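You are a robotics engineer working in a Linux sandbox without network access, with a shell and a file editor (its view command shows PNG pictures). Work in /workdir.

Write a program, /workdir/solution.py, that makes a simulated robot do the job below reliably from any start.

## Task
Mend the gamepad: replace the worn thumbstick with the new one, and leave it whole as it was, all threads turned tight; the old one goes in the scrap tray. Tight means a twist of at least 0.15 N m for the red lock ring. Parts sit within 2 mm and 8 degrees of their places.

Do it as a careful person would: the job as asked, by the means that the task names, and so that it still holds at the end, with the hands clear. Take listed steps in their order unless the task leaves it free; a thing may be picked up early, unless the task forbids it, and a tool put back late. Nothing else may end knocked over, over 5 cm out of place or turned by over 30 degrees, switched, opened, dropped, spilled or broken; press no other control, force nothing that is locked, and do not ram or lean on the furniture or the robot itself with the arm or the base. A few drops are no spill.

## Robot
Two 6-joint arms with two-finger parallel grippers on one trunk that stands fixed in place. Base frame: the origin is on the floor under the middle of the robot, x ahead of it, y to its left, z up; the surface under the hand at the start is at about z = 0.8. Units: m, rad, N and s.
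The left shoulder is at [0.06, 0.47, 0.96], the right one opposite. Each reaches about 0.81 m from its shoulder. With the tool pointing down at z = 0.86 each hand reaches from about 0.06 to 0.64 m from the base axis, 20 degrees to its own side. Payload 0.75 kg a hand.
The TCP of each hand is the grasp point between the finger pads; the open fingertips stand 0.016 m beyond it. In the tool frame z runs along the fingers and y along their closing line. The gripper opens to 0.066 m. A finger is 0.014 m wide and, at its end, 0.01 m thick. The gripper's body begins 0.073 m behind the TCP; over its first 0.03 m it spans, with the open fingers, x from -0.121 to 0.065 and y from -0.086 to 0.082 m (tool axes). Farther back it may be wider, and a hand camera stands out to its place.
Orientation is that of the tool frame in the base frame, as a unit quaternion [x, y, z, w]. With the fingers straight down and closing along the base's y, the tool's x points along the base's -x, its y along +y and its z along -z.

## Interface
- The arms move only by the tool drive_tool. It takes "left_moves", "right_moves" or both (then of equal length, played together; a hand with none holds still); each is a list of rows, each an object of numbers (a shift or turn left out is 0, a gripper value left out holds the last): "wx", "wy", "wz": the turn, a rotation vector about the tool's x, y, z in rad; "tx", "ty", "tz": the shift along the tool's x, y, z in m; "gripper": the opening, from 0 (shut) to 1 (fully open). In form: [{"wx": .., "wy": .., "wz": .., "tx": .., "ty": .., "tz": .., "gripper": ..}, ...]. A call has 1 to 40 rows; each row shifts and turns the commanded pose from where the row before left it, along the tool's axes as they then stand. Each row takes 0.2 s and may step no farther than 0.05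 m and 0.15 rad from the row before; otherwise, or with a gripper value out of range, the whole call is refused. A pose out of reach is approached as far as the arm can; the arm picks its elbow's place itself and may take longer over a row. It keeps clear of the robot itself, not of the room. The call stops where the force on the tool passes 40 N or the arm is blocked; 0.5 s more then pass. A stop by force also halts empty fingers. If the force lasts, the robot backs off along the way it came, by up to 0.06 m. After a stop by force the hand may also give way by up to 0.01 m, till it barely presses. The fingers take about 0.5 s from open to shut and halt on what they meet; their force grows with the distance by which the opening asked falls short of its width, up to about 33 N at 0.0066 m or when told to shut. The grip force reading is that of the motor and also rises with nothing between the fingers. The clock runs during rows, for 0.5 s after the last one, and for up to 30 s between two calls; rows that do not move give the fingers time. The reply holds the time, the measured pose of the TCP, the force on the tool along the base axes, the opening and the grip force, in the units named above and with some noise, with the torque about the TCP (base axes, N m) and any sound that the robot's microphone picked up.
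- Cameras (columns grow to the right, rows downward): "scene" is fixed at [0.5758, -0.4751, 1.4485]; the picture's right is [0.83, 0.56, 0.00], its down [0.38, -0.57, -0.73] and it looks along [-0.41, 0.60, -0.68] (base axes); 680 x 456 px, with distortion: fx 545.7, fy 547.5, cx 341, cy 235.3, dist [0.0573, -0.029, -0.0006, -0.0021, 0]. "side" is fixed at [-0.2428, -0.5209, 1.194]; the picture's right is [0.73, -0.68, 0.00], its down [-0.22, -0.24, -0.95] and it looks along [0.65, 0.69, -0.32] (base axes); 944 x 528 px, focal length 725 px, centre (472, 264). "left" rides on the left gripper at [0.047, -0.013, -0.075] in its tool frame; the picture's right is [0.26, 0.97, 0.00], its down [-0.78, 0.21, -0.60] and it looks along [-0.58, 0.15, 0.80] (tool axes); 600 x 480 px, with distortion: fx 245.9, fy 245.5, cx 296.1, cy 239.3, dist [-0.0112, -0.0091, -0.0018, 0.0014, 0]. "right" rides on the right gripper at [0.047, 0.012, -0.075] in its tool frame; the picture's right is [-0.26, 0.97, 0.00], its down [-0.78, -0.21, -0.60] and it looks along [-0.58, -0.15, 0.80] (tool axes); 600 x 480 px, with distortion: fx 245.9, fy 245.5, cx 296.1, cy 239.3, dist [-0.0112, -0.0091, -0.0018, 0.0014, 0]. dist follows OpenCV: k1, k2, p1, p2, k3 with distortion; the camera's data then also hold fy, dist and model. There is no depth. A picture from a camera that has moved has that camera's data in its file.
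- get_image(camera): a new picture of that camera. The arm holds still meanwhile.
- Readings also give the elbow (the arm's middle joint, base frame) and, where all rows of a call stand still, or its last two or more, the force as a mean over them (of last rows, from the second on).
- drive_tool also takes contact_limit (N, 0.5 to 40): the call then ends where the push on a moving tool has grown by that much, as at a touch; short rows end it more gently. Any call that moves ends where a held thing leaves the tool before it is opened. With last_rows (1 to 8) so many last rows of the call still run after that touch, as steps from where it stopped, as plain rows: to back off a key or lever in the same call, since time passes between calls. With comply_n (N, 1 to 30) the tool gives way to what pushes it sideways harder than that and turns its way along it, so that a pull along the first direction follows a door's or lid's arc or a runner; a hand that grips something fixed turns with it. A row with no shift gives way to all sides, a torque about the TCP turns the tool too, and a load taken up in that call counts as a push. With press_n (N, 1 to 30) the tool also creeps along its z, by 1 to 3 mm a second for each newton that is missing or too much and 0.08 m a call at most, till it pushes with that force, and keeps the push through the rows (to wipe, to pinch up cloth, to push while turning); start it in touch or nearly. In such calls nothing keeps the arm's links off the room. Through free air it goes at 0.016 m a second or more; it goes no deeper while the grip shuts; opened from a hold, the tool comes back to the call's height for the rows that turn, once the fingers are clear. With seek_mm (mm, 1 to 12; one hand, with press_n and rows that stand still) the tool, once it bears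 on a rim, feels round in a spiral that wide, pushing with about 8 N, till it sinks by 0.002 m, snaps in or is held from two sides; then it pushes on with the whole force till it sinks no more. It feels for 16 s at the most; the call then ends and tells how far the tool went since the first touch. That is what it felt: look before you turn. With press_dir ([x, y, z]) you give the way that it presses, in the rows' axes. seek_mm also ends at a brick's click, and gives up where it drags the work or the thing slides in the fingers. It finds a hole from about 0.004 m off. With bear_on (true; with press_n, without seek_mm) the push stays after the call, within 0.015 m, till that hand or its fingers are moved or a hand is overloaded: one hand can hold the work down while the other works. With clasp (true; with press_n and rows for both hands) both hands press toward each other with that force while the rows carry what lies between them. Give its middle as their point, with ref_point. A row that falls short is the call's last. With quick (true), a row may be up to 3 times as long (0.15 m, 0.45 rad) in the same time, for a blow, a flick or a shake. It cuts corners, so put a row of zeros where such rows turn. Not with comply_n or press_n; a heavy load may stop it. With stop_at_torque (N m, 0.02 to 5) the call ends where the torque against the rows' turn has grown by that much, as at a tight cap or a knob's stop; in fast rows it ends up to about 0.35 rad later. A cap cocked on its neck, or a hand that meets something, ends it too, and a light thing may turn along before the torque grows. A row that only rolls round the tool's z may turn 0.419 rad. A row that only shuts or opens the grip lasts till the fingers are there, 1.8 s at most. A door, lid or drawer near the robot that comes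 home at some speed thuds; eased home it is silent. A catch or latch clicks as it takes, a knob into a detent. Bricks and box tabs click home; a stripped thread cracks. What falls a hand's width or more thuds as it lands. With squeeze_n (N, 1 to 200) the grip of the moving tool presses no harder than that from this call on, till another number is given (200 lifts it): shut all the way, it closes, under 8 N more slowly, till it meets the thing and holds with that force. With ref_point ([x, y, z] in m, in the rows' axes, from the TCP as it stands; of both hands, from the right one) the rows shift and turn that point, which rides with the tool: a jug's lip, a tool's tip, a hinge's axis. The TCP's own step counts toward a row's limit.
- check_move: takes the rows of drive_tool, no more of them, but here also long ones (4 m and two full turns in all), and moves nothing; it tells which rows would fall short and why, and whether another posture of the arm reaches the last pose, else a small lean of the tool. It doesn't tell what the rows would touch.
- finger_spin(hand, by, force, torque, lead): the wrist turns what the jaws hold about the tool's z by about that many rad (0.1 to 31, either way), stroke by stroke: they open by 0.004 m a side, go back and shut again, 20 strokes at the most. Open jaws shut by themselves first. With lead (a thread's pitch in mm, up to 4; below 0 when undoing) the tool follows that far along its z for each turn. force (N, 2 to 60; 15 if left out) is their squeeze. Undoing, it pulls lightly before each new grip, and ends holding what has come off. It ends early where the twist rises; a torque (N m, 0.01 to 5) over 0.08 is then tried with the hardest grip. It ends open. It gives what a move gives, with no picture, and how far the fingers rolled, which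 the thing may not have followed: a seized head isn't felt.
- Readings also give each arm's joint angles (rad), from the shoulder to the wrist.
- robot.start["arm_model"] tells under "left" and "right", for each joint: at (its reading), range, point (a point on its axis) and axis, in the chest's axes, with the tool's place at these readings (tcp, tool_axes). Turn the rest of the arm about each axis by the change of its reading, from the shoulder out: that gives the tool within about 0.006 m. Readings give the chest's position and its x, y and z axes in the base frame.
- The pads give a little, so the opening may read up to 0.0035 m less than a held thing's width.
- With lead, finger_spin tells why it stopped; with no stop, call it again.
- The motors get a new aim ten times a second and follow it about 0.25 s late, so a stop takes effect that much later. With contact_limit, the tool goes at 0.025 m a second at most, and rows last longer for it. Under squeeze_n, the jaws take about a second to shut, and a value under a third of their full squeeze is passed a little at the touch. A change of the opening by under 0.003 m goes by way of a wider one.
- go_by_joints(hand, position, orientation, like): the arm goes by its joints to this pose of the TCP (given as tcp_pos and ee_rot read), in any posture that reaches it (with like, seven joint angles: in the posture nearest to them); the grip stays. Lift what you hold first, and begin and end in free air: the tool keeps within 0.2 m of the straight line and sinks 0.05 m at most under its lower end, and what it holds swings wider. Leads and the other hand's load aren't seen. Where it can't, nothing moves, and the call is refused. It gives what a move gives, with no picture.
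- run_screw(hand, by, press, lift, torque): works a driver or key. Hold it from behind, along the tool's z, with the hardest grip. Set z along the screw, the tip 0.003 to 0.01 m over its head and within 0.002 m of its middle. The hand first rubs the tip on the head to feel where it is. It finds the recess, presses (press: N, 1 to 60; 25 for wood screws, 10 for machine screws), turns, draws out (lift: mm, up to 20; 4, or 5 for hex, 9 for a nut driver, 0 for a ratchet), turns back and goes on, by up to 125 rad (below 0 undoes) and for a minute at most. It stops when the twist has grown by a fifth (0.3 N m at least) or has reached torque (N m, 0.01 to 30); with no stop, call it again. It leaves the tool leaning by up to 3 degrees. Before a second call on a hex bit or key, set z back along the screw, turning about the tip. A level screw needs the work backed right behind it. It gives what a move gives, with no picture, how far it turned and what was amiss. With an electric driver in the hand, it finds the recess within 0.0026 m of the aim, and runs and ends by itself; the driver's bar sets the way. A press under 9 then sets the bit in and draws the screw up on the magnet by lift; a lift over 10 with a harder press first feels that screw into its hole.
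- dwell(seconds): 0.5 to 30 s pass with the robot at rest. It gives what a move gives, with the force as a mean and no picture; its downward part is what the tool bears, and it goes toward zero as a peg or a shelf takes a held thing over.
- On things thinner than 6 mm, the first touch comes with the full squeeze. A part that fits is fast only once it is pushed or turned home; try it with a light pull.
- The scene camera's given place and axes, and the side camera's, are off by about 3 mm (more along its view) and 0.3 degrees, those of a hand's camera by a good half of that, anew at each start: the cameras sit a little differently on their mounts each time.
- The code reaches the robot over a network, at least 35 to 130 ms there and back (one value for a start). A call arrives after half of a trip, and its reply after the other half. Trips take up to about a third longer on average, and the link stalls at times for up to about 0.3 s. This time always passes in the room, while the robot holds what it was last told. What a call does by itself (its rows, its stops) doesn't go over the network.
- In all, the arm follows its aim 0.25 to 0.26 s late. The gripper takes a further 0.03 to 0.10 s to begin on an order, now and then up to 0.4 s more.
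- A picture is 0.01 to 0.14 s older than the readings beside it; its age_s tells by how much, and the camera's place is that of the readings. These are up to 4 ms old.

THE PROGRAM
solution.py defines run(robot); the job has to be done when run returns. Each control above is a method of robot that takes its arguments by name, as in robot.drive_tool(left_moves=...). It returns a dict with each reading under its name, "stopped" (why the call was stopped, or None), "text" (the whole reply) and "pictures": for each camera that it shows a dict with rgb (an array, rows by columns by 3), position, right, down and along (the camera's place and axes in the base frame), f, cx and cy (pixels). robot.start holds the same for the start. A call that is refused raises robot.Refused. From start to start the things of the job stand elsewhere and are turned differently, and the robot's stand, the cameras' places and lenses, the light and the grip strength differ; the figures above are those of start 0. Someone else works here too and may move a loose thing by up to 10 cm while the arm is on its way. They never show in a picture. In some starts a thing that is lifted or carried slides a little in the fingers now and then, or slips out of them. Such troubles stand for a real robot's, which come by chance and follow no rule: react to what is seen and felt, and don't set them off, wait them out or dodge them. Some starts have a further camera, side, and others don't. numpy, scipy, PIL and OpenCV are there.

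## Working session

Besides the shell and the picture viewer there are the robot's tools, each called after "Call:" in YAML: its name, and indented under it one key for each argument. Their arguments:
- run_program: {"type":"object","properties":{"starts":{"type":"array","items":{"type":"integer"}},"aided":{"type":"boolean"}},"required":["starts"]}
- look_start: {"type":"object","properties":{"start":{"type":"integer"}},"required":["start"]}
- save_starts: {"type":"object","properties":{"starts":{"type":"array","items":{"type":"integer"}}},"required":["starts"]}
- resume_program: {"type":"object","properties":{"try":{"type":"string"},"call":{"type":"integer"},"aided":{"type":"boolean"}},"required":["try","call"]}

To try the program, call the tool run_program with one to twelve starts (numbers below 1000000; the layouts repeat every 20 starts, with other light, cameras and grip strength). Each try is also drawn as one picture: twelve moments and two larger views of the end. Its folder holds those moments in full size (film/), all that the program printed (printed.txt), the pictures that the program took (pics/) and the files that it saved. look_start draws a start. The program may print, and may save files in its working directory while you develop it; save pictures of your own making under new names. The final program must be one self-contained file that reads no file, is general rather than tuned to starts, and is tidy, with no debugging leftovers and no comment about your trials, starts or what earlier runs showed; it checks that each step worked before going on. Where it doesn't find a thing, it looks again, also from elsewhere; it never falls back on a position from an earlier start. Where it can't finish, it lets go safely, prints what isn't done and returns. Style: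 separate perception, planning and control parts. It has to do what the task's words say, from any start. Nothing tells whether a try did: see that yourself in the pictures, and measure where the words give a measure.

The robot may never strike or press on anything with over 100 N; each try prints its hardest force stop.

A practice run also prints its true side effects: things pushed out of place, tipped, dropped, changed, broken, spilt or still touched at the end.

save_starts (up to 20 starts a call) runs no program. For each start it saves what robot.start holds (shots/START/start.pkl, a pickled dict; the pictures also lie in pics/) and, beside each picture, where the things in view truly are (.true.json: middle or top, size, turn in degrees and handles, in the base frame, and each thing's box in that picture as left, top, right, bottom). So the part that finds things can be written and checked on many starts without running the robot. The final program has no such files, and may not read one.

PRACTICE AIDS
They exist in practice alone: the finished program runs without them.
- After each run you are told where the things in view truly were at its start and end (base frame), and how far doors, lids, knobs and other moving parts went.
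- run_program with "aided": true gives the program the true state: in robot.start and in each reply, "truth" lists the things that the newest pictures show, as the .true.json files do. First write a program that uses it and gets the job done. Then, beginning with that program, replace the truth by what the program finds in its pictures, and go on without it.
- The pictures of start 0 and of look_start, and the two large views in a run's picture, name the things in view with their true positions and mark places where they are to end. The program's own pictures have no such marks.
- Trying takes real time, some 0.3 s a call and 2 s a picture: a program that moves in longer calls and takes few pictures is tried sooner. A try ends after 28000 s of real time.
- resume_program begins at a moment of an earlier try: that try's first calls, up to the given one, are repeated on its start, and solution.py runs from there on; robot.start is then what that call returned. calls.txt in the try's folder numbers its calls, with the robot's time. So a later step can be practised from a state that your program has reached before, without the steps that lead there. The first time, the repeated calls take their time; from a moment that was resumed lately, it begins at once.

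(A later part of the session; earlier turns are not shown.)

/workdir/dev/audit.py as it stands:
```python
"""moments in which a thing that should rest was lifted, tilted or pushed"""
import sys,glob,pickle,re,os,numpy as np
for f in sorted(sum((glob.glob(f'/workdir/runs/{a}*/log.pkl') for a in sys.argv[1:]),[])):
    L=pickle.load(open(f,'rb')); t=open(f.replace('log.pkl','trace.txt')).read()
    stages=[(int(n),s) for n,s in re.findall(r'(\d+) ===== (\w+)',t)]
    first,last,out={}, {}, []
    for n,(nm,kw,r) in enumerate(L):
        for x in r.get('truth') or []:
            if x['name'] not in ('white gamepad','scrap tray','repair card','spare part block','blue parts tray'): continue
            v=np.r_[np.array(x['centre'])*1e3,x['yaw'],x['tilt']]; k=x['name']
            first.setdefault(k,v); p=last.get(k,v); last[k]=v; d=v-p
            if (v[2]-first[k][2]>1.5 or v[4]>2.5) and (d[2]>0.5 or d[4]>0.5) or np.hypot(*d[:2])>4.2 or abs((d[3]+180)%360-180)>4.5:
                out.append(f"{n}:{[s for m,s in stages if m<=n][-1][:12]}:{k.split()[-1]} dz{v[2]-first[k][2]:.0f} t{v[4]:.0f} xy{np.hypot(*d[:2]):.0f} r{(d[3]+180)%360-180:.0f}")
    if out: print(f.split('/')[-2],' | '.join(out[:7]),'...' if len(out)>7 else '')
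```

Call:
run_program:
  starts: [277,278,279,280,281,282,283,284,285,286,287,288]
  aided: true

```text
start 277: the program ran to its end; ended at 795 s after 579 calls; force stops 0; side effects: none; picture: runs/049_start277/film.png
truly, at the start (base frame, m): new thumbstick middle [0.415, -0.063, 0.82], turned 47.0 degrees; red lock ring middle [0.313, 0.021, 0.835], turned -90.0 degrees; black oval cover middle [0.313, -0.005, 0.837], turned -90.0 degrees; worn thumbstick middle [0.313, 0.021, 0.836], turned -90.0 degrees; pad scrap top [0.282, -0.253, 0.804], turned -90.0 degrees; repair card middle [0.404, -0.214, 0.85], turned -93.0 degrees; white gamepad middle [0.317, -0.005, 0.826], turned -90.0 degrees; scrap tray middle [0.282, -0.253, 0.811], turned -90.0 degrees; white trackball middle [0.353, 0.219, 0.818], turned -110.0 degrees; spare part block middle [0.275, -0.157, 0.806], turned -90.0 degrees; blue parts tray middle [0.353, 0.219, 0.808], turned -110.0 degrees; steel parts dish middle [0.55, -0.23, 0.821], turned -90.0 degrees; kitchen scale tare button middle [0.514, 0.235, 0.819], slid to -0.0 (shut 0.0, open 0.002); white battery cell middle [0.629, -0.1, 0.807], turned -90.0 degrees; grey resin ball cup middle [0.62, 0.12, 0.806], turned -90.0 degrees; purple battery cell middle [0.659, -0.1, 0.807], turned -90.0 degrees
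truly, at the end (base frame, m): new thumbstick middle [0.313, 0.022, 0.836], turned 88.0 degrees; red lock ring middle [0.313, 0.021, 0.835], turned 123.0 degrees; black oval cover middle [0.312, -0.005, 0.837], turned -91.0 degrees; worn thumbstick middle [0.284, -0.238, 0.814], turned 86.0 degrees; pad scrap top [0.282, -0.252, 0.804], turned -90.0 degrees; scrap tray middle [0.282, -0.252, 0.811], turned -90.0 degrees; white trackball middle [0.353, 0.219, 0.818], turned -110.0 degrees; blue parts tray middle [0.353, 0.219, 0.808], turned -110.0 degrees; repair card middle [0.404, -0.214, 0.85], turned -93.0 degrees; spare part block middle [0.275, -0.157, 0.806], turned -90.0 degrees; kitchen scale tare button middle [0.514, 0.235, 0.819], slid to -0.0 (shut 0.0, open 0.002); gamepad back shell middle [0.525, 0.537, 0.821], turned -90.0 degrees; left rear paddle middle [0.525, 0.577, 0.83], slid to -0.0 (shut 0.0, open 0.001); steel parts dish middle [0.55, -0.23, 0.821], turned -90.0 degrees
truly, parts that move: kitchen scale tare button slides from 0 (shut) to 2 (open) mm: -0 at the start, -0 to -0 on the way, -0 at the end; cell tester key slides from 0 (shut) to 2 (open) mm: -0 at the start, -0 to -0 on the way, -0 at the end; left rear paddle slides from 0 (shut) to 1 (open) mm: -0 at the start, -0 to -0 on the way, -0 at the end; sprung contact slides from 0 (shut) to 5 (open) mm: -0 at the start, -0 to -0 on the way, -0 at the end
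The gamepad is mended.
calls 579 pics 86 real 1808 cpu 86 sim 794.7

start 278: the program ran to its end; ended at 865 s after 620 calls; force stops 0; side effects: none; picture: runs/049_start278/film.png
truly, at the start (base frame, m): new thumbstick middle [0.284, -0.041, 0.82], turned -73.0 degrees; red lock ring middle [0.363, 0.071, 0.835], turned -90.0 degrees; black oval cover middle [0.363, 0.045, 0.837], turned -90.0 degrees; worn thumbstick middle [0.363, 0.071, 0.836], turned -90.0 degrees; pad scrap top [0.332, -0.203, 0.804], turned -90.0 degrees; white gamepad middle [0.367, 0.045, 0.826], turned -90.0 degrees; white trackball middle [0.457, 0.212, 0.818], turned -94.0 degrees; blue parts tray middle [0.457, 0.212, 0.808], turned -94.0 degrees; spare part block middle [0.325, -0.107, 0.806], turned -90.0 degrees; scrap tray middle [0.332, -0.203, 0.811], turned -90.0 degrees; repair card middle [0.445, -0.176, 0.85], turned -90.0 degrees; kitchen scale tare button middle [0.564, 0.285, 0.819], slid to -0.0 (shut 0.0, open 0.002); grey resin ball cup middle [0.67, 0.17, 0.806], turned -90.0 degrees; cell tester key middle [0.688, 0.042, 0.818], slid to -0.0 (shut 0.0, open 0.002); sprung contact middle [0.719, 0.095, 0.824], slid to -0.0 (shut 0.0, open 0.005); cell tester middle [0.71, 0.07, 0.814], turned -90.0 degrees
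truly, at the end (base frame, m): new thumbstick middle [0.363, 0.071, 0.836], turned -92.0 degrees; red lock ring middle [0.363, 0.071, 0.835], turned 124.0 degrees; black oval cover middle [0.362, 0.045, 0.837], turned -92.0 degrees; worn thumbstick middle [0.332, -0.188, 0.814], turned 84.0 degrees; pad scrap top [0.332, -0.203, 0.804], turned -90.0 degrees; scrap tray middle [0.332, -0.203, 0.811], turned -90.0 degrees; white trackball middle [0.457, 0.212, 0.818], turned -94.0 degrees; repair card middle [0.445, -0.176, 0.85], turned -90.0 degrees; blue parts tray middle [0.457, 0.212, 0.808], turned -94.0 degrees; spare part block middle [0.325, -0.107, 0.806], turned -90.0 degrees; kitchen scale tare button middle [0.564, 0.285, 0.819], slid to -0.0 (shut 0.0, open 0.002); white gamepad middle [0.366, 0.045, 0.826], turned -92.0 degrees
truly, parts that move: kitchen scale tare button slides from 0 (shut) to 2 (open) mm: -0 at the start, -0 to -0 on the way, -0 at the end; cell tester key slides from 0 (shut) to 2 (open) mm: -0 at the start, -0 to -0 on the way, -0 at the end; sprung contact slides from 0 (shut) to 5 (open) mm: -0 at the start, -0 to -0 on the way, -0 at the end; top drawer slides from 0 (shut) to 315 (open) mm: 0 at the start, 0 to 0 on the way, 0 at the end; second drawer slides from 0 (shut) to 315 (open) mm: 0 at the start, 0 to 0 on the way, 0 at the end
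The gamepad is mended.
calls 620 pics 88 real 1931 cpu 88 sim 864.4

start 279: the program ran to its end; ended at 1149 s after 881 calls; force stops 0; side effects: none; picture: runs/049_start279/film.png
truly, at the start (base frame, m): new thumbstick middle [0.271, -0.006, 0.816], turned -167.0 degrees; red lock ring middle [0.313, 0.121, 0.835], turned -90.0 degrees; black oval cover middle [0.313, 0.095, 0.837], turned -90.0 degrees; worn thumbstick middle [0.313, 0.121, 0.836], turned -90.0 degrees; pad scrap top [0.282, -0.153, 0.804], turned -90.0 degrees; white trackball middle [0.444, 0.209, 0.818], turned -96.0 degrees; blue parts tray middle [0.444, 0.209, 0.808], turned -96.0 degrees; white gamepad middle [0.317, 0.095, 0.826], turned -90.0 degrees; spare part block middle [0.261, -0.048, 0.806], turned -95.0 degrees; kitchen scale tare button middle [0.514, 0.335, 0.819], slid to -0.0 (shut 0.0, open 0.002); repair card middle [0.404, -0.127, 0.85], turned -93.0 degrees; scrap tray middle [0.282, -0.153, 0.811], turned -90.0 degrees; grey resin ball cup middle [0.62, 0.22, 0.806], turned -90.0 degrees; kitchen scale middle [0.6, 0.39, 0.809], turned -90.0 degrees; cell tester key middle [0.638, 0.092, 0.818], slid to -0.0 (shut 0.0, open 0.002); sprung contact middle [0.669, 0.145, 0.824], slid to -0.0 (shut 0.0, open 0.005)
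truly, at the end (base frame, m): new thumbstick middle [0.313, 0.121, 0.836], turned 86.0 degrees; red lock ring middle [0.313, 0.121, 0.835], turned -171.0 degrees; black oval cover middle [0.312, 0.095, 0.837], turned -92.0 degrees; worn thumbstick middle [0.273, -0.139, 0.814], turned 117.0 degrees; pad scrap top [0.282, -0.153, 0.804], turned -90.0 degrees; white trackball middle [0.444, 0.209, 0.818], turned -96.0 degrees; scrap tray middle [0.282, -0.153, 0.811], turned -90.0 degrees; kitchen scale tare button middle [0.514, 0.335, 0.819], slid to -0.0 (shut 0.0, open 0.002); blue parts tray middle [0.444, 0.209, 0.808], turned -96.0 degrees; white gamepad middle [0.316, 0.095, 0.826], turned -92.0 degrees; repair card middle [0.404, -0.127, 0.85], turned -93.0 degrees; kitchen scale middle [0.6, 0.39, 0.809], turned -90.0 degrees; spare part block middle [0.261, -0.048, 0.806], turned -95.0 degrees
truly, parts that move: kitchen scale tare button slides from 0 (shut) to 2 (open) mm: -0 at the start, -0 to -0 on the way, -0 at the end; cell tester key slides from 0 (shut) to 2 (open) mm: -0 at the start, -0 to -0 on the way, -0 at the end; sprung contact slides from 0 (shut) to 5 (open) mm: -0 at the start, -0 to -0 on the way, -0 at the end
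plug in new stick: something is in the way of the fingers at the new thumbstick
plug in new stick: the new thumbstick stuck 11 mm over its place
The gamepad is mended.
calls 881 pics 133 real 2573 cpu 97 sim 1148.6

start 280: the program ran to its end; ended at 841 s after 643 calls; force stops 0; side effects: none; picture: runs/049_start280/film.png
truly, at the start (base frame, m): new thumbstick middle [0.384, 0.216, 0.82], turned 3.0 degrees; red lock ring middle [0.363, 0.121, 0.835], turned -90.0 degrees; black oval cover middle [0.363, 0.095, 0.837], turned -90.0 degrees; worn thumbstick middle [0.363, 0.121, 0.836], turned -90.0 degrees; pad scrap top [0.332, -0.153, 0.804], turned -90.0 degrees; spare part block middle [0.325, -0.057, 0.806], turned -90.0 degrees; white gamepad middle [0.367, 0.095, 0.826], turned -90.0 degrees; white trackball middle [0.47, 0.285, 0.818], turned -114.0 degrees; scrap tray middle [0.332, -0.153, 0.811], turned -90.0 degrees; blue parts tray middle [0.47, 0.285, 0.808], turned -114.0 degrees; repair card middle [0.444, -0.117, 0.85], turned -97.0 degrees; kitchen scale tare button middle [0.564, 0.335, 0.819], slid to -0.0 (shut 0.0, open 0.002); grey resin ball cup middle [0.67, 0.22, 0.806], turned -90.0 degrees; steel parts dish middle [0.6, -0.13, 0.821], turned -90.0 degrees; kitchen scale middle [0.65, 0.39, 0.809], turned -90.0 degrees; cell tester key middle [0.688, 0.092, 0.818], slid to -0.0 (shut 0.0, open 0.002)
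truly, at the end (base frame, m): new thumbstick middle [0.364, 0.121, 0.836], turned -95.0 degrees; red lock ring middle [0.364, 0.121, 0.835], turned -173.0 degrees; black oval cover middle [0.363, 0.095, 0.837], turned -92.0 degrees; worn thumbstick middle [0.335, -0.139, 0.814], turned 90.0 degrees; pad scrap top [0.333, -0.152, 0.804], turned -90.0 degrees; white trackball middle [0.47, 0.285, 0.818], turned -114.0 degrees; blue parts tray middle [0.47, 0.285, 0.808], turned -114.0 degrees; scrap tray middle [0.333, -0.152, 0.811], turned -90.0 degrees; kitchen scale tare button middle [0.564, 0.335, 0.819], slid to -0.0 (shut 0.0, open 0.002); white gamepad middle [0.367, 0.095, 0.826], turned -92.0 degrees; repair card middle [0.444, -0.117, 0.85], turned -97.0 degrees; spare part block middle [0.325, -0.057, 0.806], turned -90.0 degrees
truly, parts that move: kitchen scale tare button slides from 0 (shut) to 2 (open) mm: -0 at the start, -0 to -0 on the way, -0 at the end; cell tester key slides from 0 (shut) to 2 (open) mm: -0 at the start, -0 to -0 on the way, -0 at the end; sprung contact slides from 0 (shut) to 5 (open) mm: -0 at the start, -0 to -0 on the way, -0 at the end; top drawer slides from 0 (shut) to 315 (open) mm: 0 at the start, 0 to 0 on the way, 0 at the end
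plug in new stick: the new thumbstick is not seen where it was
The gamepad is mended.
calls 643 pics 96 real 1872 cpu 76 sim 841.0

start 281: the program ran to its end; ended at 835 s after 621 calls; force stops 0; side effects: none; picture: runs/049_start281/film.png
truly, at the start (base frame, m): new thumbstick middle [0.22, -0.003, 0.82], turned -125.0 degrees; red lock ring middle [0.313, 0.121, 0.835], turned -90.0 degrees; black oval cover middle [0.313, 0.095, 0.837], turned -90.0 degrees; worn thumbstick middle [0.313, 0.121, 0.836], turned -90.0 degrees; pad scrap top [0.282, -0.153, 0.804], turned -90.0 degrees; repair card middle [0.404, -0.109, 0.85], turned -84.0 degrees; spare part block middle [0.275, -0.057, 0.806], turned -90.0 degrees; scrap tray middle [0.282, -0.153, 0.811], turned -90.0 degrees; white gamepad middle [0.317, 0.095, 0.826], turned -90.0 degrees; steel parts dish middle [0.55, -0.13, 0.821], turned -90.0 degrees; white trackball middle [0.333, 0.306, 0.818], turned -95.0 degrees; blue parts tray middle [0.333, 0.306, 0.808], turned -95.0 degrees; white battery cell middle [0.629, 0.0, 0.807], turned -90.0 degrees; kitchen scale tare button middle [0.514, 0.335, 0.819], slid to -0.0 (shut 0.0, open 0.002); purple battery cell middle [0.659, 0.0, 0.807], turned -90.0 degrees; cell tester key middle [0.638, 0.092, 0.818], slid to -0.0 (shut 0.0, open 0.002)
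truly, at the end (base frame, m): new thumbstick middle [0.313, 0.122, 0.836], turned 90.0 degrees; red lock ring middle [0.313, 0.121, 0.835], turned 150.0 degrees; black oval cover middle [0.312, 0.095, 0.837], turned -91.0 degrees; worn thumbstick middle [0.271, -0.139, 0.814], turned 114.0 degrees; pad scrap top [0.283, -0.152, 0.804], turned -90.0 degrees; white trackball middle [0.333, 0.306, 0.818], turned -95.0 degrees; blue parts tray middle [0.333, 0.306, 0.808], turned -95.0 degrees; scrap tray middle [0.283, -0.152, 0.811], turned -90.0 degrees; kitchen scale tare button middle [0.514, 0.335, 0.819], slid to -0.0 (shut 0.0, open 0.002); white gamepad middle [0.316, 0.095, 0.826], turned -92.0 degrees; repair card middle [0.404, -0.109, 0.85], turned -84.0 degrees; spare part block middle [0.275, -0.057, 0.806], turned -90.0 degrees; kitchen scale middle [0.6, 0.39, 0.809], turned -90.0 degrees; gamepad back shell middle [0.525, 0.637, 0.821], turned -90.0 degrees
truly, parts that move: kitchen scale tare button slides from 0 (shut) to 2 (open) mm: -0 at the start, -0 to -0 on the way, -0 at the end; cell tester key slides from 0 (shut) to 2 (open) mm: -0 at the start, -0 to -0 on the way, -0 at the end; sprung contact slides from 0 (shut) to 5 (open) mm: -0 at the start, -0 to -0 on the way, -0 at the end
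The gamepad is mended.
calls 621 pics 92 real 1874 cpu 74 sim 835.3

start 282: the program ran to its end; ended at 938 s after 676 calls; force stops 0; side effects: none; picture: runs/049_start282/film.png
truly, at the start (base frame, m): new thumbstick middle [0.326, -0.065, 0.81], turned 124.0 degrees; red lock ring middle [0.313, 0.121, 0.835], turned -90.0 degrees; black oval cover middle [0.313, 0.095, 0.837], turned -90.0 degrees; worn thumbstick middle [0.313, 0.121, 0.836], turned -90.0 degrees; pad scrap top [0.282, -0.153, 0.804], turned -90.0 degrees; repair card middle [0.396, -0.115, 0.85], turned -92.0 degrees; spare part block middle [0.275, -0.057, 0.806], turned -90.0 degrees; scrap tray middle [0.282, -0.153, 0.811], turned -90.0 degrees; white gamepad middle [0.317, 0.095, 0.826], turned -90.0 degrees; steel parts dish middle [0.55, -0.13, 0.821], turned -90.0 degrees; white trackball middle [0.346, 0.311, 0.818], turned -64.0 degrees; blue parts tray middle [0.346, 0.311, 0.808], turned -64.0 degrees; white battery cell middle [0.629, 0.0, 0.807], turned -90.0 degrees; purple battery cell middle [0.659, 0.0, 0.807], turned -90.0 degrees; kitchen scale tare button middle [0.514, 0.335, 0.819], slid to -0.0 (shut 0.0, open 0.002); cell tester key middle [0.638, 0.092, 0.818], slid to -0.0 (shut 0.0, open 0.002)
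truly, at the end (base frame, m): new thumbstick middle [0.312, 0.122, 0.836], turned -88.0 degrees; red lock ring middle [0.312, 0.122, 0.835], turned -56.0 degrees; black oval cover middle [0.312, 0.096, 0.837], turned -89.0 degrees; worn thumbstick middle [0.269, -0.144, 0.814], turned 143.0 degrees; pad scrap top [0.282, -0.153, 0.804], turned -90.0 degrees; white trackball middle [0.346, 0.311, 0.818], turned -64.0 degrees; blue parts tray middle [0.346, 0.311, 0.808], turned -64.0 degrees; scrap tray middle [0.282, -0.153, 0.811], turned -90.0 degrees; kitchen scale tare button middle [0.514, 0.335, 0.819], slid to -0.0 (shut 0.0, open 0.002); white gamepad middle [0.316, 0.096, 0.826], turned -89.0 degrees; repair card middle [0.396, -0.115, 0.85], turned -92.0 degrees; spare part block middle [0.275, -0.057, 0.806], turned -90.0 degrees; kitchen scale middle [0.6, 0.39, 0.809], turned -90.0 degrees; gamepad back shell middle [0.525, 0.637, 0.821], turned -90.0 degrees
truly, parts that move: kitchen scale tare button slides from 0 (shut) to 2 (open) mm: -0 at the start, -0 to -0 on the way, -0 at the end; cell tester key slides from 0 (shut) to 2 (open) mm: -0 at the start, -0 to -0 on the way, -0 at the end; sprung contact slides from 0 (shut) to 5 (open) mm: -0 at the start, -0 to -0 on the way, -0 at the end
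plug in new stick: no hand can take the new thumbstick to its place
The gamepad is mended.
calls 676 pics 99 real 2057 cpu 78 sim 937.6

start 283: the program ran to its end; ended at 775 s after 610 calls; force stops 0; side effects: none; picture: runs/049_start283/film.png
truly, at the start (base frame, m): new thumbstick middle [0.387, 0.081, 0.82], turned 93.0 degrees; red lock ring middle [0.413, 0.221, 0.835], turned -90.0 degrees; black oval cover middle [0.413, 0.195, 0.837], turned -90.0 degrees; worn thumbstick middle [0.413, 0.221, 0.836], turned -90.0 degrees; pad scrap top [0.382, -0.053, 0.804], turned -90.0 degrees; scrap tray middle [0.382, -0.053, 0.811], turned -90.0 degrees; spare part block middle [0.375, 0.043, 0.806], turned -90.0 degrees; repair card middle [0.499, -0.013, 0.85], turned -92.0 degrees; white trackball middle [0.52, 0.374, 0.818], turned -118.0 degrees; white gamepad middle [0.417, 0.195, 0.826], turned -90.0 degrees; blue parts tray middle [0.52, 0.374, 0.808], turned -118.0 degrees; kitchen scale tare button middle [0.614, 0.435, 0.819], slid to -0.0 (shut 0.0, open 0.002); steel parts dish middle [0.65, -0.03, 0.821], turned -90.0 degrees; grey resin ball cup middle [0.72, 0.32, 0.806], turned -90.0 degrees; kitchen scale middle [0.7, 0.49, 0.809], turned -90.0 degrees; cell tester key middle [0.738, 0.192, 0.818], slid to -0.0 (shut 0.0, open 0.002)
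truly, at the end (base frame, m): new thumbstick middle [0.412, 0.221, 0.836], turned 92.0 degrees; red lock ring middle [0.412, 0.221, 0.835], turned 176.0 degrees; black oval cover middle [0.412, 0.195, 0.837], turned -91.0 degrees; worn thumbstick middle [0.37, -0.049, 0.821], turned -73.0 degrees; pad scrap top [0.383, -0.054, 0.804], turned -90.0 degrees; white gamepad middle [0.416, 0.195, 0.826], turned -90.0 degrees; white trackball middle [0.52, 0.374, 0.818], turned -118.0 degrees; blue parts tray middle [0.52, 0.374, 0.808], turned -118.0 degrees; kitchen scale tare button middle [0.614, 0.435, 0.819], slid to -0.0 (shut 0.0, open 0.002)
truly, parts that move: kitchen scale tare button slides from 0 (shut) to 2 (open) mm: -0 at the start, -0 to -0 on the way, -0 at the end; cell tester key slides from 0 (shut) to 2 (open) mm: -0 at the start, -0 to -0 on the way, -0 at the end; sprung contact slides from 0 (shut) to 5 (open) mm: -0 at the start, -0 to -0 on the way, -0 at the end; top drawer slides from 0 (shut) to 315 (open) mm: 0 at the start, 0 to 0 on the way, 0 at the end
The gamepad is mended.
calls 610 pics 93 real 1768 cpu 59 sim 774.8

start 284: the program ran to its end; ended at 816 s after 629 calls; force stops 0; side effects: none; picture: runs/049_start284/film.png
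truly, at the start (base frame, m): new thumbstick middle [0.342, -0.071, 0.82], turned -45.0 degrees; red lock ring middle [0.413, 0.071, 0.835], turned -90.0 degrees; black oval cover middle [0.413, 0.045, 0.837], turned -90.0 degrees; worn thumbstick middle [0.413, 0.071, 0.836], turned -90.0 degrees; pad scrap top [0.382, -0.203, 0.804], turned -90.0 degrees; scrap tray middle [0.382, -0.203, 0.811], turned -90.0 degrees; repair card middle [0.504, -0.16, 0.85], turned -90.0 degrees; spare part block middle [0.375, -0.107, 0.806], turned -90.0 degrees; white gamepad middle [0.417, 0.045, 0.826], turned -90.0 degrees; white trackball middle [0.497, 0.199, 0.818], turned -89.0 degrees; blue parts tray middle [0.497, 0.199, 0.808], turned -89.0 degrees; steel parts dish middle [0.65, -0.18, 0.821], turned -90.0 degrees; kitchen scale tare button middle [0.614, 0.285, 0.819], slid to -0.0 (shut 0.0, open 0.002); white battery cell middle [0.729, -0.05, 0.807], turned -90.0 degrees
truly, at the end (base frame, m): new thumbstick middle [0.414, 0.071, 0.836], turned -95.0 degrees; red lock ring middle [0.414, 0.071, 0.835], turned 4.0 degrees; black oval cover middle [0.412, 0.045, 0.837], turned -93.0 degrees; worn thumbstick middle [0.369, -0.189, 0.814], turned 123.0 degrees; pad scrap top [0.382, -0.202, 0.804], turned -90.0 degrees; scrap tray middle [0.382, -0.202, 0.811], turned -90.0 degrees; white trackball middle [0.497, 0.199, 0.818], turned -89.0 degrees; spare part block middle [0.375, -0.107, 0.806], turned -90.0 degrees; blue parts tray middle [0.497, 0.199, 0.808], turned -89.0 degrees; repair card middle [0.504, -0.16, 0.85], turned -90.0 degrees
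truly, parts that move: kitchen scale tare button slides from 0 (shut) to 2 (open) mm: -0 at the start, -0 to -0 on the way, -0 at the end; cell tester key slides from 0 (shut) to 2 (open) mm: -0 at the start, -0 to -0 on the way, -0 at the end; sprung contact slides from 0 (shut) to 5 (open) mm: -0 at the start, -0 to -0 on the way, -0 at the end; top drawer slides from 0 (shut) to 315 (open) mm: 0 at the start, 0 to 0 on the way, 0 at the end; left rear paddle slides from 0 (shut) to 1 (open) mm: -0 at the start, -0 to -0 on the way, -0 at the end
The gamepad is mended.
calls 629 pics 91 real 1834 cpu 76 sim 815.8

start 285: the program ran to its end; ended at 842 s after 613 calls; force stops 0; side effects: none; picture: runs/049_start285/film.png
truly, at the start (base frame, m): new thumbstick middle [0.237, 0.001, 0.82], turned -165.0 degrees; red lock ring middle [0.313, 0.071, 0.835], turned -90.0 degrees; black oval cover middle [0.313, 0.045, 0.837], turned -90.0 degrees; worn thumbstick middle [0.313, 0.071, 0.836], turned -90.0 degrees; pad scrap top [0.282, -0.203, 0.804], turned -90.0 degrees; white trackball middle [0.437, 0.144, 0.818], turned -102.0 degrees; blue parts tray middle [0.437, 0.144, 0.808], turned -102.0 degrees; kitchen scale tare button middle [0.514, 0.285, 0.819], slid to -0.0 (shut 0.0, open 0.002); white gamepad middle [0.317, 0.045, 0.826], turned -90.0 degrees; spare part block middle [0.275, -0.107, 0.806], turned -90.0 degrees; repair card middle [0.402, -0.165, 0.85], turned -83.0 degrees; scrap tray middle [0.282, -0.203, 0.811], turned -90.0 degrees; grey resin ball cup middle [0.62, 0.17, 0.806], turned -90.0 degrees; kitchen scale middle [0.6, 0.34, 0.809], turned -90.0 degrees; cell tester key middle [0.638, 0.042, 0.818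], slid to -0.0 (shut 0.0, open 0.002); sprung contact middle [0.669, 0.095, 0.824], slid to -0.0 (shut 0.0, open 0.005)
truly, at the end (base frame, m): new thumbstick middle [0.313, 0.071, 0.836], turned 92.0 degrees; red lock ring middle [0.313, 0.071, 0.835], turned 59.0 degrees; black oval cover middle [0.313, 0.045, 0.837], turned -91.0 degrees; worn thumbstick middle [0.271, -0.193, 0.814], turned 133.0 degrees; pad scrap top [0.282, -0.202, 0.804], turned -90.0 degrees; scrap tray middle [0.282, -0.202, 0.811], turned -90.0 degrees; repair card middle [0.402, -0.165, 0.85], turned -83.0 degrees; spare part block middle [0.275, -0.107, 0.806], turned -90.0 degrees; kitchen scale tare button middle [0.514, 0.285, 0.819], slid to -0.0 (shut 0.0, open 0.002); right rear paddle middle [0.525, 0.546, 0.83], slid to -0.0 (shut 0.0, open 0.001); white trackball middle [0.437, 0.144, 0.818], turned -102.0 degrees; blue parts tray middle [0.437, 0.144, 0.808], turned -102.0 degrees; gamepad back shell middle [0.525, 0.587, 0.821], turned -90.0 degrees; left rear paddle middle [0.525, 0.627, 0.83], slid to -0.0 (shut 0.0, open 0.001); white gamepad middle [0.317, 0.045, 0.826], turned -91.0 degrees; kitchen scale middle [0.6, 0.34, 0.809], turned -90.0 degrees
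truly, parts that move: kitchen scale tare button slides from 0 (shut) to 2 (open) mm: -0 at the start, -0 to -0 on the way, -0 at the end; cell tester key slides from 0 (shut) to 2 (open) mm: -0 at the start, -0 to -0 on the way, -0 at the end; sprung contact slides from 0 (shut) to 5 (open) mm: -0 at the start, -0 to -0 on the way, -0 at the end; right rear paddle slides from 0 (shut) to 1 (open) mm: -0 at the start, -0 to -0 on the way, -0 at the end; left rear paddle slides from 0 (shut) to 1 (open) mm: -0 at the start, -0 to -0 on the way, -0 at the end; top drawer slides from 0 (shut) to 315 (open) mm: 0 at the start, 0 to 0 on the way, 0 at the end
The gamepad is mended.
calls 613 pics 93 real 1884 cpu 84 sim 841.6

start 286: the program ran to its end; ended at 808 s after 585 calls; force stops 0; side effects: none; picture: runs/049_start286/film.png
truly, at the start (base frame, m): new thumbstick middle [0.279, 0.015, 0.82], turned -87.0 degrees; red lock ring middle [0.363, 0.021, 0.835], turned -90.0 degrees; black oval cover middle [0.363, -0.005, 0.837], turned -90.0 degrees; worn thumbstick middle [0.363, 0.021, 0.836], turned -90.0 degrees; pad scrap top [0.332, -0.253, 0.804], turned -90.0 degrees; repair card middle [0.453, -0.21, 0.85], turned -87.0 degrees; scrap tray middle [0.332, -0.253, 0.811], turned -90.0 degrees; spare part block middle [0.325, -0.157, 0.806], turned -90.0 degrees; white gamepad middle [0.367, -0.005, 0.826], turned -90.0 degrees; white trackball middle [0.404, 0.183, 0.818], turned -71.0 degrees; steel parts dish middle [0.6, -0.23, 0.821], turned -90.0 degrees; blue parts tray middle [0.404, 0.183, 0.808], turned -71.0 degrees; white battery cell middle [0.679, -0.1, 0.807], turned -90.0 degrees; kitchen scale tare button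 middle [0.564, 0.235, 0.819], slid to -0.0 (shut 0.0, open 0.002); purple battery cell middle [0.709, -0.1, 0.807], turned -90.0 degrees; cell tester key middle [0.688, -0.008, 0.818], slid to -0.0 (shut 0.0, open 0.002)
truly, at the end (base frame, m): new thumbstick middle [0.362, 0.022, 0.836], turned -89.0 degrees; red lock ring middle [0.362, 0.022, 0.835], turned -111.0 degrees; black oval cover middle [0.362, -0.004, 0.837], turned -88.0 degrees; worn thumbstick middle [0.337, -0.241, 0.814], turned 86.0 degrees; pad scrap top [0.332, -0.253, 0.804], turned -90.0 degrees; scrap tray middle [0.332, -0.253, 0.811], turned -90.0 degrees; spare part block middle [0.325, -0.157, 0.806], turned -90.0 degrees; repair card middle [0.453, -0.21, 0.85], turned -87.0 degrees; white trackball middle [0.404, 0.183, 0.818], turned -71.0 degrees; blue parts tray middle [0.404, 0.183, 0.808], turned -71.0 degrees; gamepad back shell middle [0.575, 0.537, 0.821], turned -90.0 degrees; kitchen scale tare button middle [0.564, 0.235, 0.819], slid to -0.0 (shut 0.0, open 0.002); left rear paddle middle [0.575, 0.577, 0.83], slid to -0.0 (shut 0.0, open 0.001)
truly, parts that move: kitchen scale tare button slides from 0 (shut) to 2 (open) mm: -0 at the start, -0 to -0 on the way, -0 at the end; cell tester key slides from 0 (shut) to 2 (open) mm: -0 at the start, -0 to -0 on the way, -0 at the end; left rear paddle slides from 0 (shut) to 1 (open) mm: -0 at the start, -0 to -0 on the way, -0 at the end; sprung contact slides from 0 (shut) to 5 (open) mm: -0 at the start, -0 to -0 on the way, -0 at the end; top drawer slides from 0 (shut) to 315 (open) mm: 0 at the start, 0 to 0 on the way, 0 at the end
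The gamepad is mended.
calls 585 pics 87 real 1835 cpu 84 sim 807.7

start 287: the program ran to its end; ended at 711 s after 567 calls; force stops 0; side effects: none; picture: runs/049_start287/film.png
truly, at the start (base frame, m): new thumbstick middle [0.233, 0.085, 0.82], turned 49.0 degrees; red lock ring middle [0.313, 0.171, 0.835], turned -90.0 degrees; black oval cover middle [0.313, 0.145, 0.837], turned -90.0 degrees; worn thumbstick middle [0.313, 0.171, 0.836], turned -90.0 degrees; pad scrap top [0.282, -0.103, 0.804], turned -90.0 degrees; repair card middle [0.387, -0.072, 0.85], turned -90.0 degrees; scrap tray middle [0.282, -0.103, 0.811], turned -90.0 degrees; spare part block middle [0.275, -0.007, 0.806], turned -90.0 degrees; white gamepad middle [0.317, 0.145, 0.826], turned -90.0 degrees; steel parts dish middle [0.55, -0.08, 0.821], turned -90.0 degrees; white trackball middle [0.43, 0.261, 0.818], turned -87.0 degrees; blue parts tray middle [0.43, 0.261, 0.808], turned -87.0 degrees; kitchen scale tare button middle [0.514, 0.385, 0.819], slid to -0.0 (shut 0.0, open 0.002); white battery cell middle [0.629, 0.05, 0.807], turned -90.0 degrees; purple battery cell middle [0.659, 0.05, 0.807], turned -90.0 degrees; grey resin ball cup middle [0.62, 0.27, 0.806], turned -90.0 degrees
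truly, at the end (base frame, m): new thumbstick middle [0.313, 0.171, 0.836], turned 85.0 degrees; red lock ring middle [0.313, 0.171, 0.835], turned -170.0 degrees; black oval cover middle [0.313, 0.145, 0.837], turned -92.0 degrees; worn thumbstick middle [0.275, -0.092, 0.814], turned 122.0 degrees; pad scrap top [0.283, -0.105, 0.804], turned -90.0 degrees; white trackball middle [0.43, 0.261, 0.818], turned -87.0 degrees; blue parts tray middle [0.43, 0.261, 0.808], turned -87.0 degrees; white gamepad middle [0.317, 0.145, 0.826], turned -92.0 degrees; kitchen scale tare button middle [0.514, 0.385, 0.819], slid to -0.0 (shut 0.0, open 0.002); scrap tray middle [0.283, -0.105, 0.811], turned -90.0 degrees; repair card middle [0.387, -0.072, 0.85], turned -90.0 degrees; kitchen scale middle [0.6, 0.44, 0.809], turned -90.0 degrees
truly, parts that move: kitchen scale tare button slides from 0 (shut) to 2 (open) mm: -0 at the start, -0 to -0 on the way, -0 at the end; sprung contact slides from 0 (shut) to 5 (open) mm: -0 at the start, -0 to -0 on the way, -0 at the end; cell tester key slides from 0 (shut) to 2 (open) mm: -0 at the start, -0 to -0 on the way, -0 at the end; top drawer slides from 0 (shut) to 315 (open) mm: 0 at the start, 0 to 0 on the way, 0 at the end
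The gamepad is mended.
calls 567 pics 87 real 1647 cpu 63 sim 711.2

start 288: the program ran to its end; ended at 774 s after 544 calls; force stops 0; side effects: none; picture: runs/049_start288/film.png
truly, at the start (base frame, m): new thumbstick middle [0.255, -0.1, 0.825], turned -80.0 degrees; red lock ring middle [0.313, 0.071, 0.835], turned -90.0 degrees; black oval cover middle [0.313, 0.045, 0.837], turned -90.0 degrees; worn thumbstick middle [0.313, 0.071, 0.836], turned -90.0 degrees; pad scrap top [0.282, -0.203, 0.804], turned -90.0 degrees; repair card middle [0.404, -0.16, 0.85], turned -90.0 degrees; scrap tray middle [0.282, -0.203, 0.811], turned -90.0 degrees; spare part block middle [0.255, -0.1, 0.806], turned -80.0 degrees; white gamepad middle [0.317, 0.045, 0.826], turned -90.0 degrees; white trackball middle [0.361, 0.188, 0.818], turned -103.0 degrees; blue parts tray middle [0.361, 0.188, 0.808], turned -103.0 degrees; steel parts dish middle [0.55, -0.18, 0.821], turned -90.0 degrees; white battery cell middle [0.629, -0.05, 0.807], turned -90.0 degrees; kitchen scale tare button middle [0.514, 0.285, 0.819], slid to -0.0 (shut 0.0, open 0.002); purple battery cell middle [0.659, -0.05, 0.807], turned -90.0 degrees; cell tester key middle [0.638, 0.042, 0.818], slid to -0.0 (shut 0.0, open 0.002)
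truly, at the end (base frame, m): new thumbstick middle [0.314, 0.071, 0.836], turned -91.0 degrees; red lock ring middle [0.314, 0.071, 0.835], turned 116.0 degrees; black oval cover middle [0.313, 0.045, 0.837], turned -92.0 degrees; worn thumbstick middle [0.272, -0.19, 0.814], turned 124.0 degrees; pad scrap top [0.282, -0.202, 0.804], turned -90.0 degrees; scrap tray middle [0.282, -0.202, 0.811], turned -90.0 degrees; white trackball middle [0.361, 0.188, 0.818], turned -103.0 degrees; blue parts tray middle [0.361, 0.188, 0.808], turned -103.0 degrees; repair card middle [0.404, -0.16, 0.85], turned -90.0 degrees; spare part block middle [0.255, -0.1, 0.806], turned -80.0 degrees; right rear paddle middle [0.525, 0.547, 0.83], slid to -0.0 (shut 0.0, open 0.001); gamepad back shell middle [0.525, 0.587, 0.821], turned -90.0 degrees; white gamepad middle [0.317, 0.045, 0.826], turned -92.0 degrees; kitchen scale middle [0.6, 0.34, 0.809], turned -90.0 degrees; steel parts dish middle [0.55, -0.18, 0.821], turned -90.0 degrees
truly, parts that move: kitchen scale tare button slides from 0 (shut) to 2 (open) mm: -0 at the start, -0 to -0 on the way, -0 at the end; cell tester key slides from 0 (shut) to 2 (open) mm: -0 at the start, -0 to -0 on the way, -0 at the end; right rear paddle slides from 0 (shut) to 1 (open) mm: -0 at the start, -0 to -0 on the way, -0 at the end; left rear paddle slides from 0 (shut) to 1 (open) mm: -0 at the start, -0 to -0 on the way, -0 at the end; sprung contact slides from 0 (shut) to 5 (open) mm: -0 at the start, -0 to -0 on the way, -0 at the end
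remove cover: stopped in row 11 (left hand): the held thing left the tool; the commanded pose is now the measured one
The gamepad is mended.
calls 544 pics 86 real 1747 cpu 87 sim 774.4
```

```bash
cd /workdir; ls dev; ls runs | tail -15; wc -l solution.py src/*.py; cat dev/build.py
```

```text
__pycache__
a1.py
a2.py
a3.py
a4.py
a5.py
a6.py
a7.py
audit.py
ba.py
build.py
cam.py
cap.py
capall.py
capsurv.py
ctl0.py
ctl1.py
dv.py
ed.py
exp1.py
exp2.py
exp3.py
exp4.py
exp5.py
exp6.py
fake.py
fake2.py
fake3.py
fake4.py
fake5.py
final_046.py
fingermodel.py
hooks.py
inner.pkl
kin.py
lint.py
models.py
mont.py
moved.py
padmodel.py
pics.py
plan0.py
prog.py
snap.sh
src036.py
src037.py
src040.py
src041.py
src042.py
src044.py
src045.py
src046.py
src047.py
src048.py
src049.py
st_s0.pkl
st_s101.pkl
st_s102.pkl
st_s104.pkl
st_s108.pkl
st_s111.pkl
st_s112.pkl
st_s116.pkl
st_s119.pkl
st_s139.pkl
st_s14.pkl
st_s144.pkl
st_s17.pkl
st_s207.pkl
st_s208.pkl
st_s3.pkl
states
surv
surv.py
t1.py
t10.py
t11.py
t12.py
t13.py
t14.py
t15.py
t2.py
t3.py
t4.py
t5.py
t6.py
t7.py
t8.py
t9.py
t_sync.py
texts.py
tile.py
tr.sh
u1.py
u2.py
u3.py
u4.py
u5.py
u6.py
u7.py
u8.py
v1.py
v2.py
v3.py
v4.py
v5.py
v6.py
v7.py
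vis.py
vis_old.py
w1.py
w2.py
w3.py
w4.py
w5.py
w6.py
w7.py
w8.py
where.py
x1.py
x2.py
x3.py
x4.py
y1.py
y2.py
y3.py
y4.py
y5.py
z1.py
z2.py
z3.py
z4.py
z5.py
z6.py
z7.py
z8.py
z9.py
048_start275
048_start276
048_start277
049_start277
049_start278
049_start279
049_start280
049_start281
049_start282
049_start283
049_start284
049_start285
049_start286
049_start287
049_start288
  2211 solution.py
   116 src/a_geometry.py
   215 src/b_shapes.py
   337 src/c_perception.py
   276 src/d_planning.py
   400 src/e_control.py
   212 src/f_bench.py
   403 src/g_skills.py
   160 src/h_job.py
  4330 total
import glob,re,sys,os
def source():
    return '\n\n'.join(open(f).read().strip()+'\n' for f in sorted(glob.glob('/workdir/src/[a-h]_*.py')))
def final():
    return ''.join(l for l in source().splitlines(True) if not re.match(r'\s*trace\(',l))
if __name__=='__main__':
    mode=sys.argv[1] if len(sys.argv)>1 else 'dev'
    open('/workdir/dev/prog.py','w').write(source()+'\n\ndef trace(*a,**k): pass\n')
    if mode=='final': open('/workdir/solution.py','w').write(final())
    if mode=='dev': open('/workdir/solution.py','w').write(source()+'\n\n'+open('/workdir/dev/hooks.py').read().replace('#OPTIONS',' ; '.join(sys.argv[2:])))
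    if mode=='exp': open('/workdir/solution.py','w').write(source()+'\n\n'+open(sys.argv[2]).read()+'\n\n'+open('/workdir/dev/hooks.py').read().replace('#OPTIONS',' ; '.join(sys.argv[3:])))
```

```bash
cd /workdir; OMP_NUM_THREADS=1 timeout 300 python dev/audit.py 049 2>&1 | tail -40; cat dev/tr.sh; dev/tr.sh 049_start279 plug_in_new_stick | cut -c1-220 | head -120
```

```text
049_start282 566:screw_ring_t:gamepad dz0 t0 xy2 r5 
#!/bin/bash
# tr.sh run stage [m]  : key lines (or with moves) of a stage
f=$(ls -d /workdir/runs/$1*|head -1)/trace.txt
if [ "$3" = m ]; then awk -v s="$2" '/=====/{f=($3==s)} f' $f | grep -v ' pic ' | cut -c1-${4:-135}
else awk -v s="$2" '/=====/{if($3==s)f=1} f' $f | grep -E '=====|TRUTH|HEARD|drawn|offset|put |plan|TROUBLE|twist|pressed|find|Error|aside|wound|tray area' | cut -c1-130; fi
291 ===== plug_in_new_stick
291 plan new thumbstick left 2.61 19.50 [-42.9 -97.3  31.2] h-76.4 s178.4
312 plan new thumbstick right 5.51 19.50 [ -40.3 -109.7   27.1] h-75.9 s158.1
331 TRUTH new thumbstick [ -42. -101.   16.] -78.00 57
338 aside [ 0.5 -1.   0. ] -1.54
338 TRUTH new thumbstick [  14. -165.   21.] -46.00 90
350 put new thumbstick height 0.84 [-0.6 -0.9 -0.8]
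350 TRUTH new thumbstick [  15. -165.   11.] -46.00 90
354 TRUTH new thumbstick [  15. -164.   10.] -46.00 90
355 TROUBLE something is in the way of the fingers at the new thumbstick
358 plan new thumbstick left 1.87 19.50 [   7.5 -153.9   22.3] h-45.8 s145.4
374 TRUTH new thumbstick [  14. -165.   10.] -46.00 90
385 aside [-0.1  2.2  0. ] -3.43
391 aside [0.6 0.2 0. ] -2.43
391 TRUTH new thumbstick [ 0. 28. 51.] 93.00 9
399 put new thumbstick height 11.81 [  2.3  -0.7 -11.8]
399 TRUTH new thumbstick [-2. 29. 48.] 93.00 10
404 aside [-0.9 -0.1  0. ] -1.90
407 aside [-0.  -0.2  0. ] -1.97
407 TRUTH new thumbstick [ 0. 29. 51.] 93.00 9
414 put new thumbstick height 11.99 [  1.5  -1.1 -12. ]
414 TRUTH new thumbstick [-2. 30. 48.] 93.00 10
417 aside [ 0. -0.  0.] -2.69
417 TRUTH new thumbstick [ 0. 28. 52.] 92.00 9
425 put new thumbstick height 11.68 [  0.9  -0.2 -11.7]
425 TRUTH new thumbstick [-1. 29. 48.] 92.00 10
428 aside [-1.1 -0.2  0. ] -3.27
431 aside [-0.1  0.5  0. ] -3.57
431 TRUTH new thumbstick [ 1. 29. 52.] 93.00 10
439 put new thumbstick height 11.72 [  1.7   1.  -11.7]
439 TRUTH new thumbstick [-1. 29. 48.] 92.00 11
444 aside [-0.2  0.   0. ] -3.21
444 TRUTH new thumbstick [-1. 29. 52.] 96.00 10
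452 put new thumbstick height 11.82 [  0.6  -0.8 -11.8]
452 TRUTH new thumbstick [-2. 30. 48.] 96.00 11
458 aside [-0.1 -0.1  0. ] -2.62
458 TRUTH new thumbstick [ 1. 28. 51.] 96.00 10
469 put new thumbstick height 10.77 [  2.4   3.2 -10.8]
469 TRUTH new thumbstick [-1. 27. 47.] 95.00 14
475 aside [-0.3 -0.6  0. ] -3.34
483 aside [0.4 0.3 0. ] -2.82
483 TRUTH new thumbstick [-1. 31. 52.] 93.00 14
490 put new thumbstick height 11.81 [  0.    0.4 -11.8]
490 TRUTH new thumbstick [-1. 31. 48.] 94.00 14
498 aside [-0.  -0.4  0. ] -1.92
498 TRUTH new thumbstick [ 0. 29. 51.] 92.00 14
507 put new thumbstick height 10.88 [  0.1   2.2 -10.9]
507 TRUTH new thumbstick [-1. 27. 47.] 92.00 14
511 aside [-0.5 -0.4  0. ] -3.32
517 aside [-0.3 -0.3  0. ] -3.72
517 TRUTH new thumbstick [ 3. 31. 52.] 91.00 14
532 put new thumbstick height 10.90 [  1.8   3.3 -10.9]
532 TRUTH new thumbstick [ 0. 28. 47.] 90.00 15
534 aside [ 0.3 -0.5  0. ] -2.34
536 aside [-0.3 -0.2  0. ] -2.90
536 TRUTH new thumbstick [-1. 31. 52.] 91.00 14
550 put new thumbstick height 11.27 [ -0.6   1.5 -11.3]
550 TRUTH new thumbstick [-1. 30. 48.] 91.00 15
556 aside [0.5 0.9 0. ] -3.05
556 TRUTH new thumbstick [ 61. 148.  23.] 270.00 93
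569 put new thumbstick height 0.26 [-0.5  0.3 -0.3]
569 TRUTH new thumbstick [ 61. 149.  11.] 269.00 93
573 TRUTH new thumbstick [ 61. 149.  10.] 270.00 90
574 TROUBLE the new thumbstick stuck 11 mm over its place
577 plan new thumbstick left 1.40 19.50 [ 60.9 161.1  22.5] h-90.5 s147.4
592 TRUTH new thumbstick [ 61. 148.  11.] 270.00 90
605 aside [5.  0.8 0. ] -1.18
607 aside [ 0.8 -0.   0. ] -1.80
615 aside [0.6 0.4 0. ] -1.91
623 aside [ 0.8 -0.7  0. ] -1.00
627 aside [-0.2  0.   0. ] -2.64
627 TRUTH new thumbstick [ 1. 27. 52.] 180.00 4
639 put new thumbstick height 5.81 [-4.8 -1.  -5.8]
639 TRUTH new thumbstick [-2. 27. 42.] 179.00 11
643 offset 3.20 5.63 0.21
643 TRUTH new thumbstick [ 0. 25. 43.] 178.00 6
647 offset 1.92 6.66 0.13
647 TRUTH new thumbstick [ 0. 25. 43.] 178.00 6
658 HEARD snap
658 pressed 1.90 -0.77 0.13
661 offset 0.39 0.20 0.03
661 TRUTH new thumbstick [ 0. 27. 36.] 178.00 0
661 ===== screw_ring_tight
661 plan lock ring left 0.04 44.60 [  1.  147.7  18.8] h-86.9 s178.4
675 TRUTH lock ring [  0. 147.   4.] -86.00 0
685 aside [-0.6 -0.3  0. ] -1.43
685 TRUTH lock ring [ 1. 27. 56.] -89.00 1
694 aside [-0.   0.8  0. ] -1.57
696 aside [0.2 0.5 0. ] -1.63
696 TRUTH lock ring [ 0. 26. 42.] -87.00 1
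704 put lock ring height 2.08 [-0.   0.1 -2.1]
704 TRUTH lock ring [ 0. 27. 38.] -86.00 0
708 offset 0.13 2.02 0.01
708 TRUTH lock ring [ 0. 27. 38.] -86.00 0
727 TRUTH lock ring [ 0. 26. 38.] -86.00 0
728 wound 0.26
728 TRUTH lock ring [ 0. 27. 38.] 179.00 0
733 offset 0.40 1.99 0.01
733 TRUTH lock ring [ 0. 26. 38.] 179.00 0
734 TRUTH lock ring [ 0. 26. 38.] 179.00 0
735 wound 0.53
735 TRUTH lock ring [ 0. 26. 38.] 84.00 0
740 offset 0.39 1.65 0.01
740 TRUTH lock ring [ 0. 26. 38.] 84.00 0
742 TRUTH lock ring [ 1. 26. 38.] 84.00 0
743 wound 0.80
743 TRUTH lock ring [ 1. 26. 37.] -12.00 0
748 offset 0.37 1.24 0.01
748 TRUTH lock ring [ 1. 26. 37.] -11.00 0
749 TRUTH lock ring [ 0. 26. 37.] -12.00 0
750 wound 1.06
750 TRUTH lock ring [ 1. 26. 37.] 253.00 0
755 offset 0.36 0.84 0.01
755 TRUTH lock ring [ 1. 26. 37.] 253.00 0
756 TRUTH lock ring [ 1. 26. 37.] 253.00 0
757 wound 1.33
757 TRUTH lock ring [ 1. 26. 36.] 158.00 0
762 offset 0.38 0.42 0.01
762 TRUTH lock ring [ 1. 26. 36.] 158.00 0
763 TRUTH lock ring [ 1. 26. 36.] 158.00 0
```

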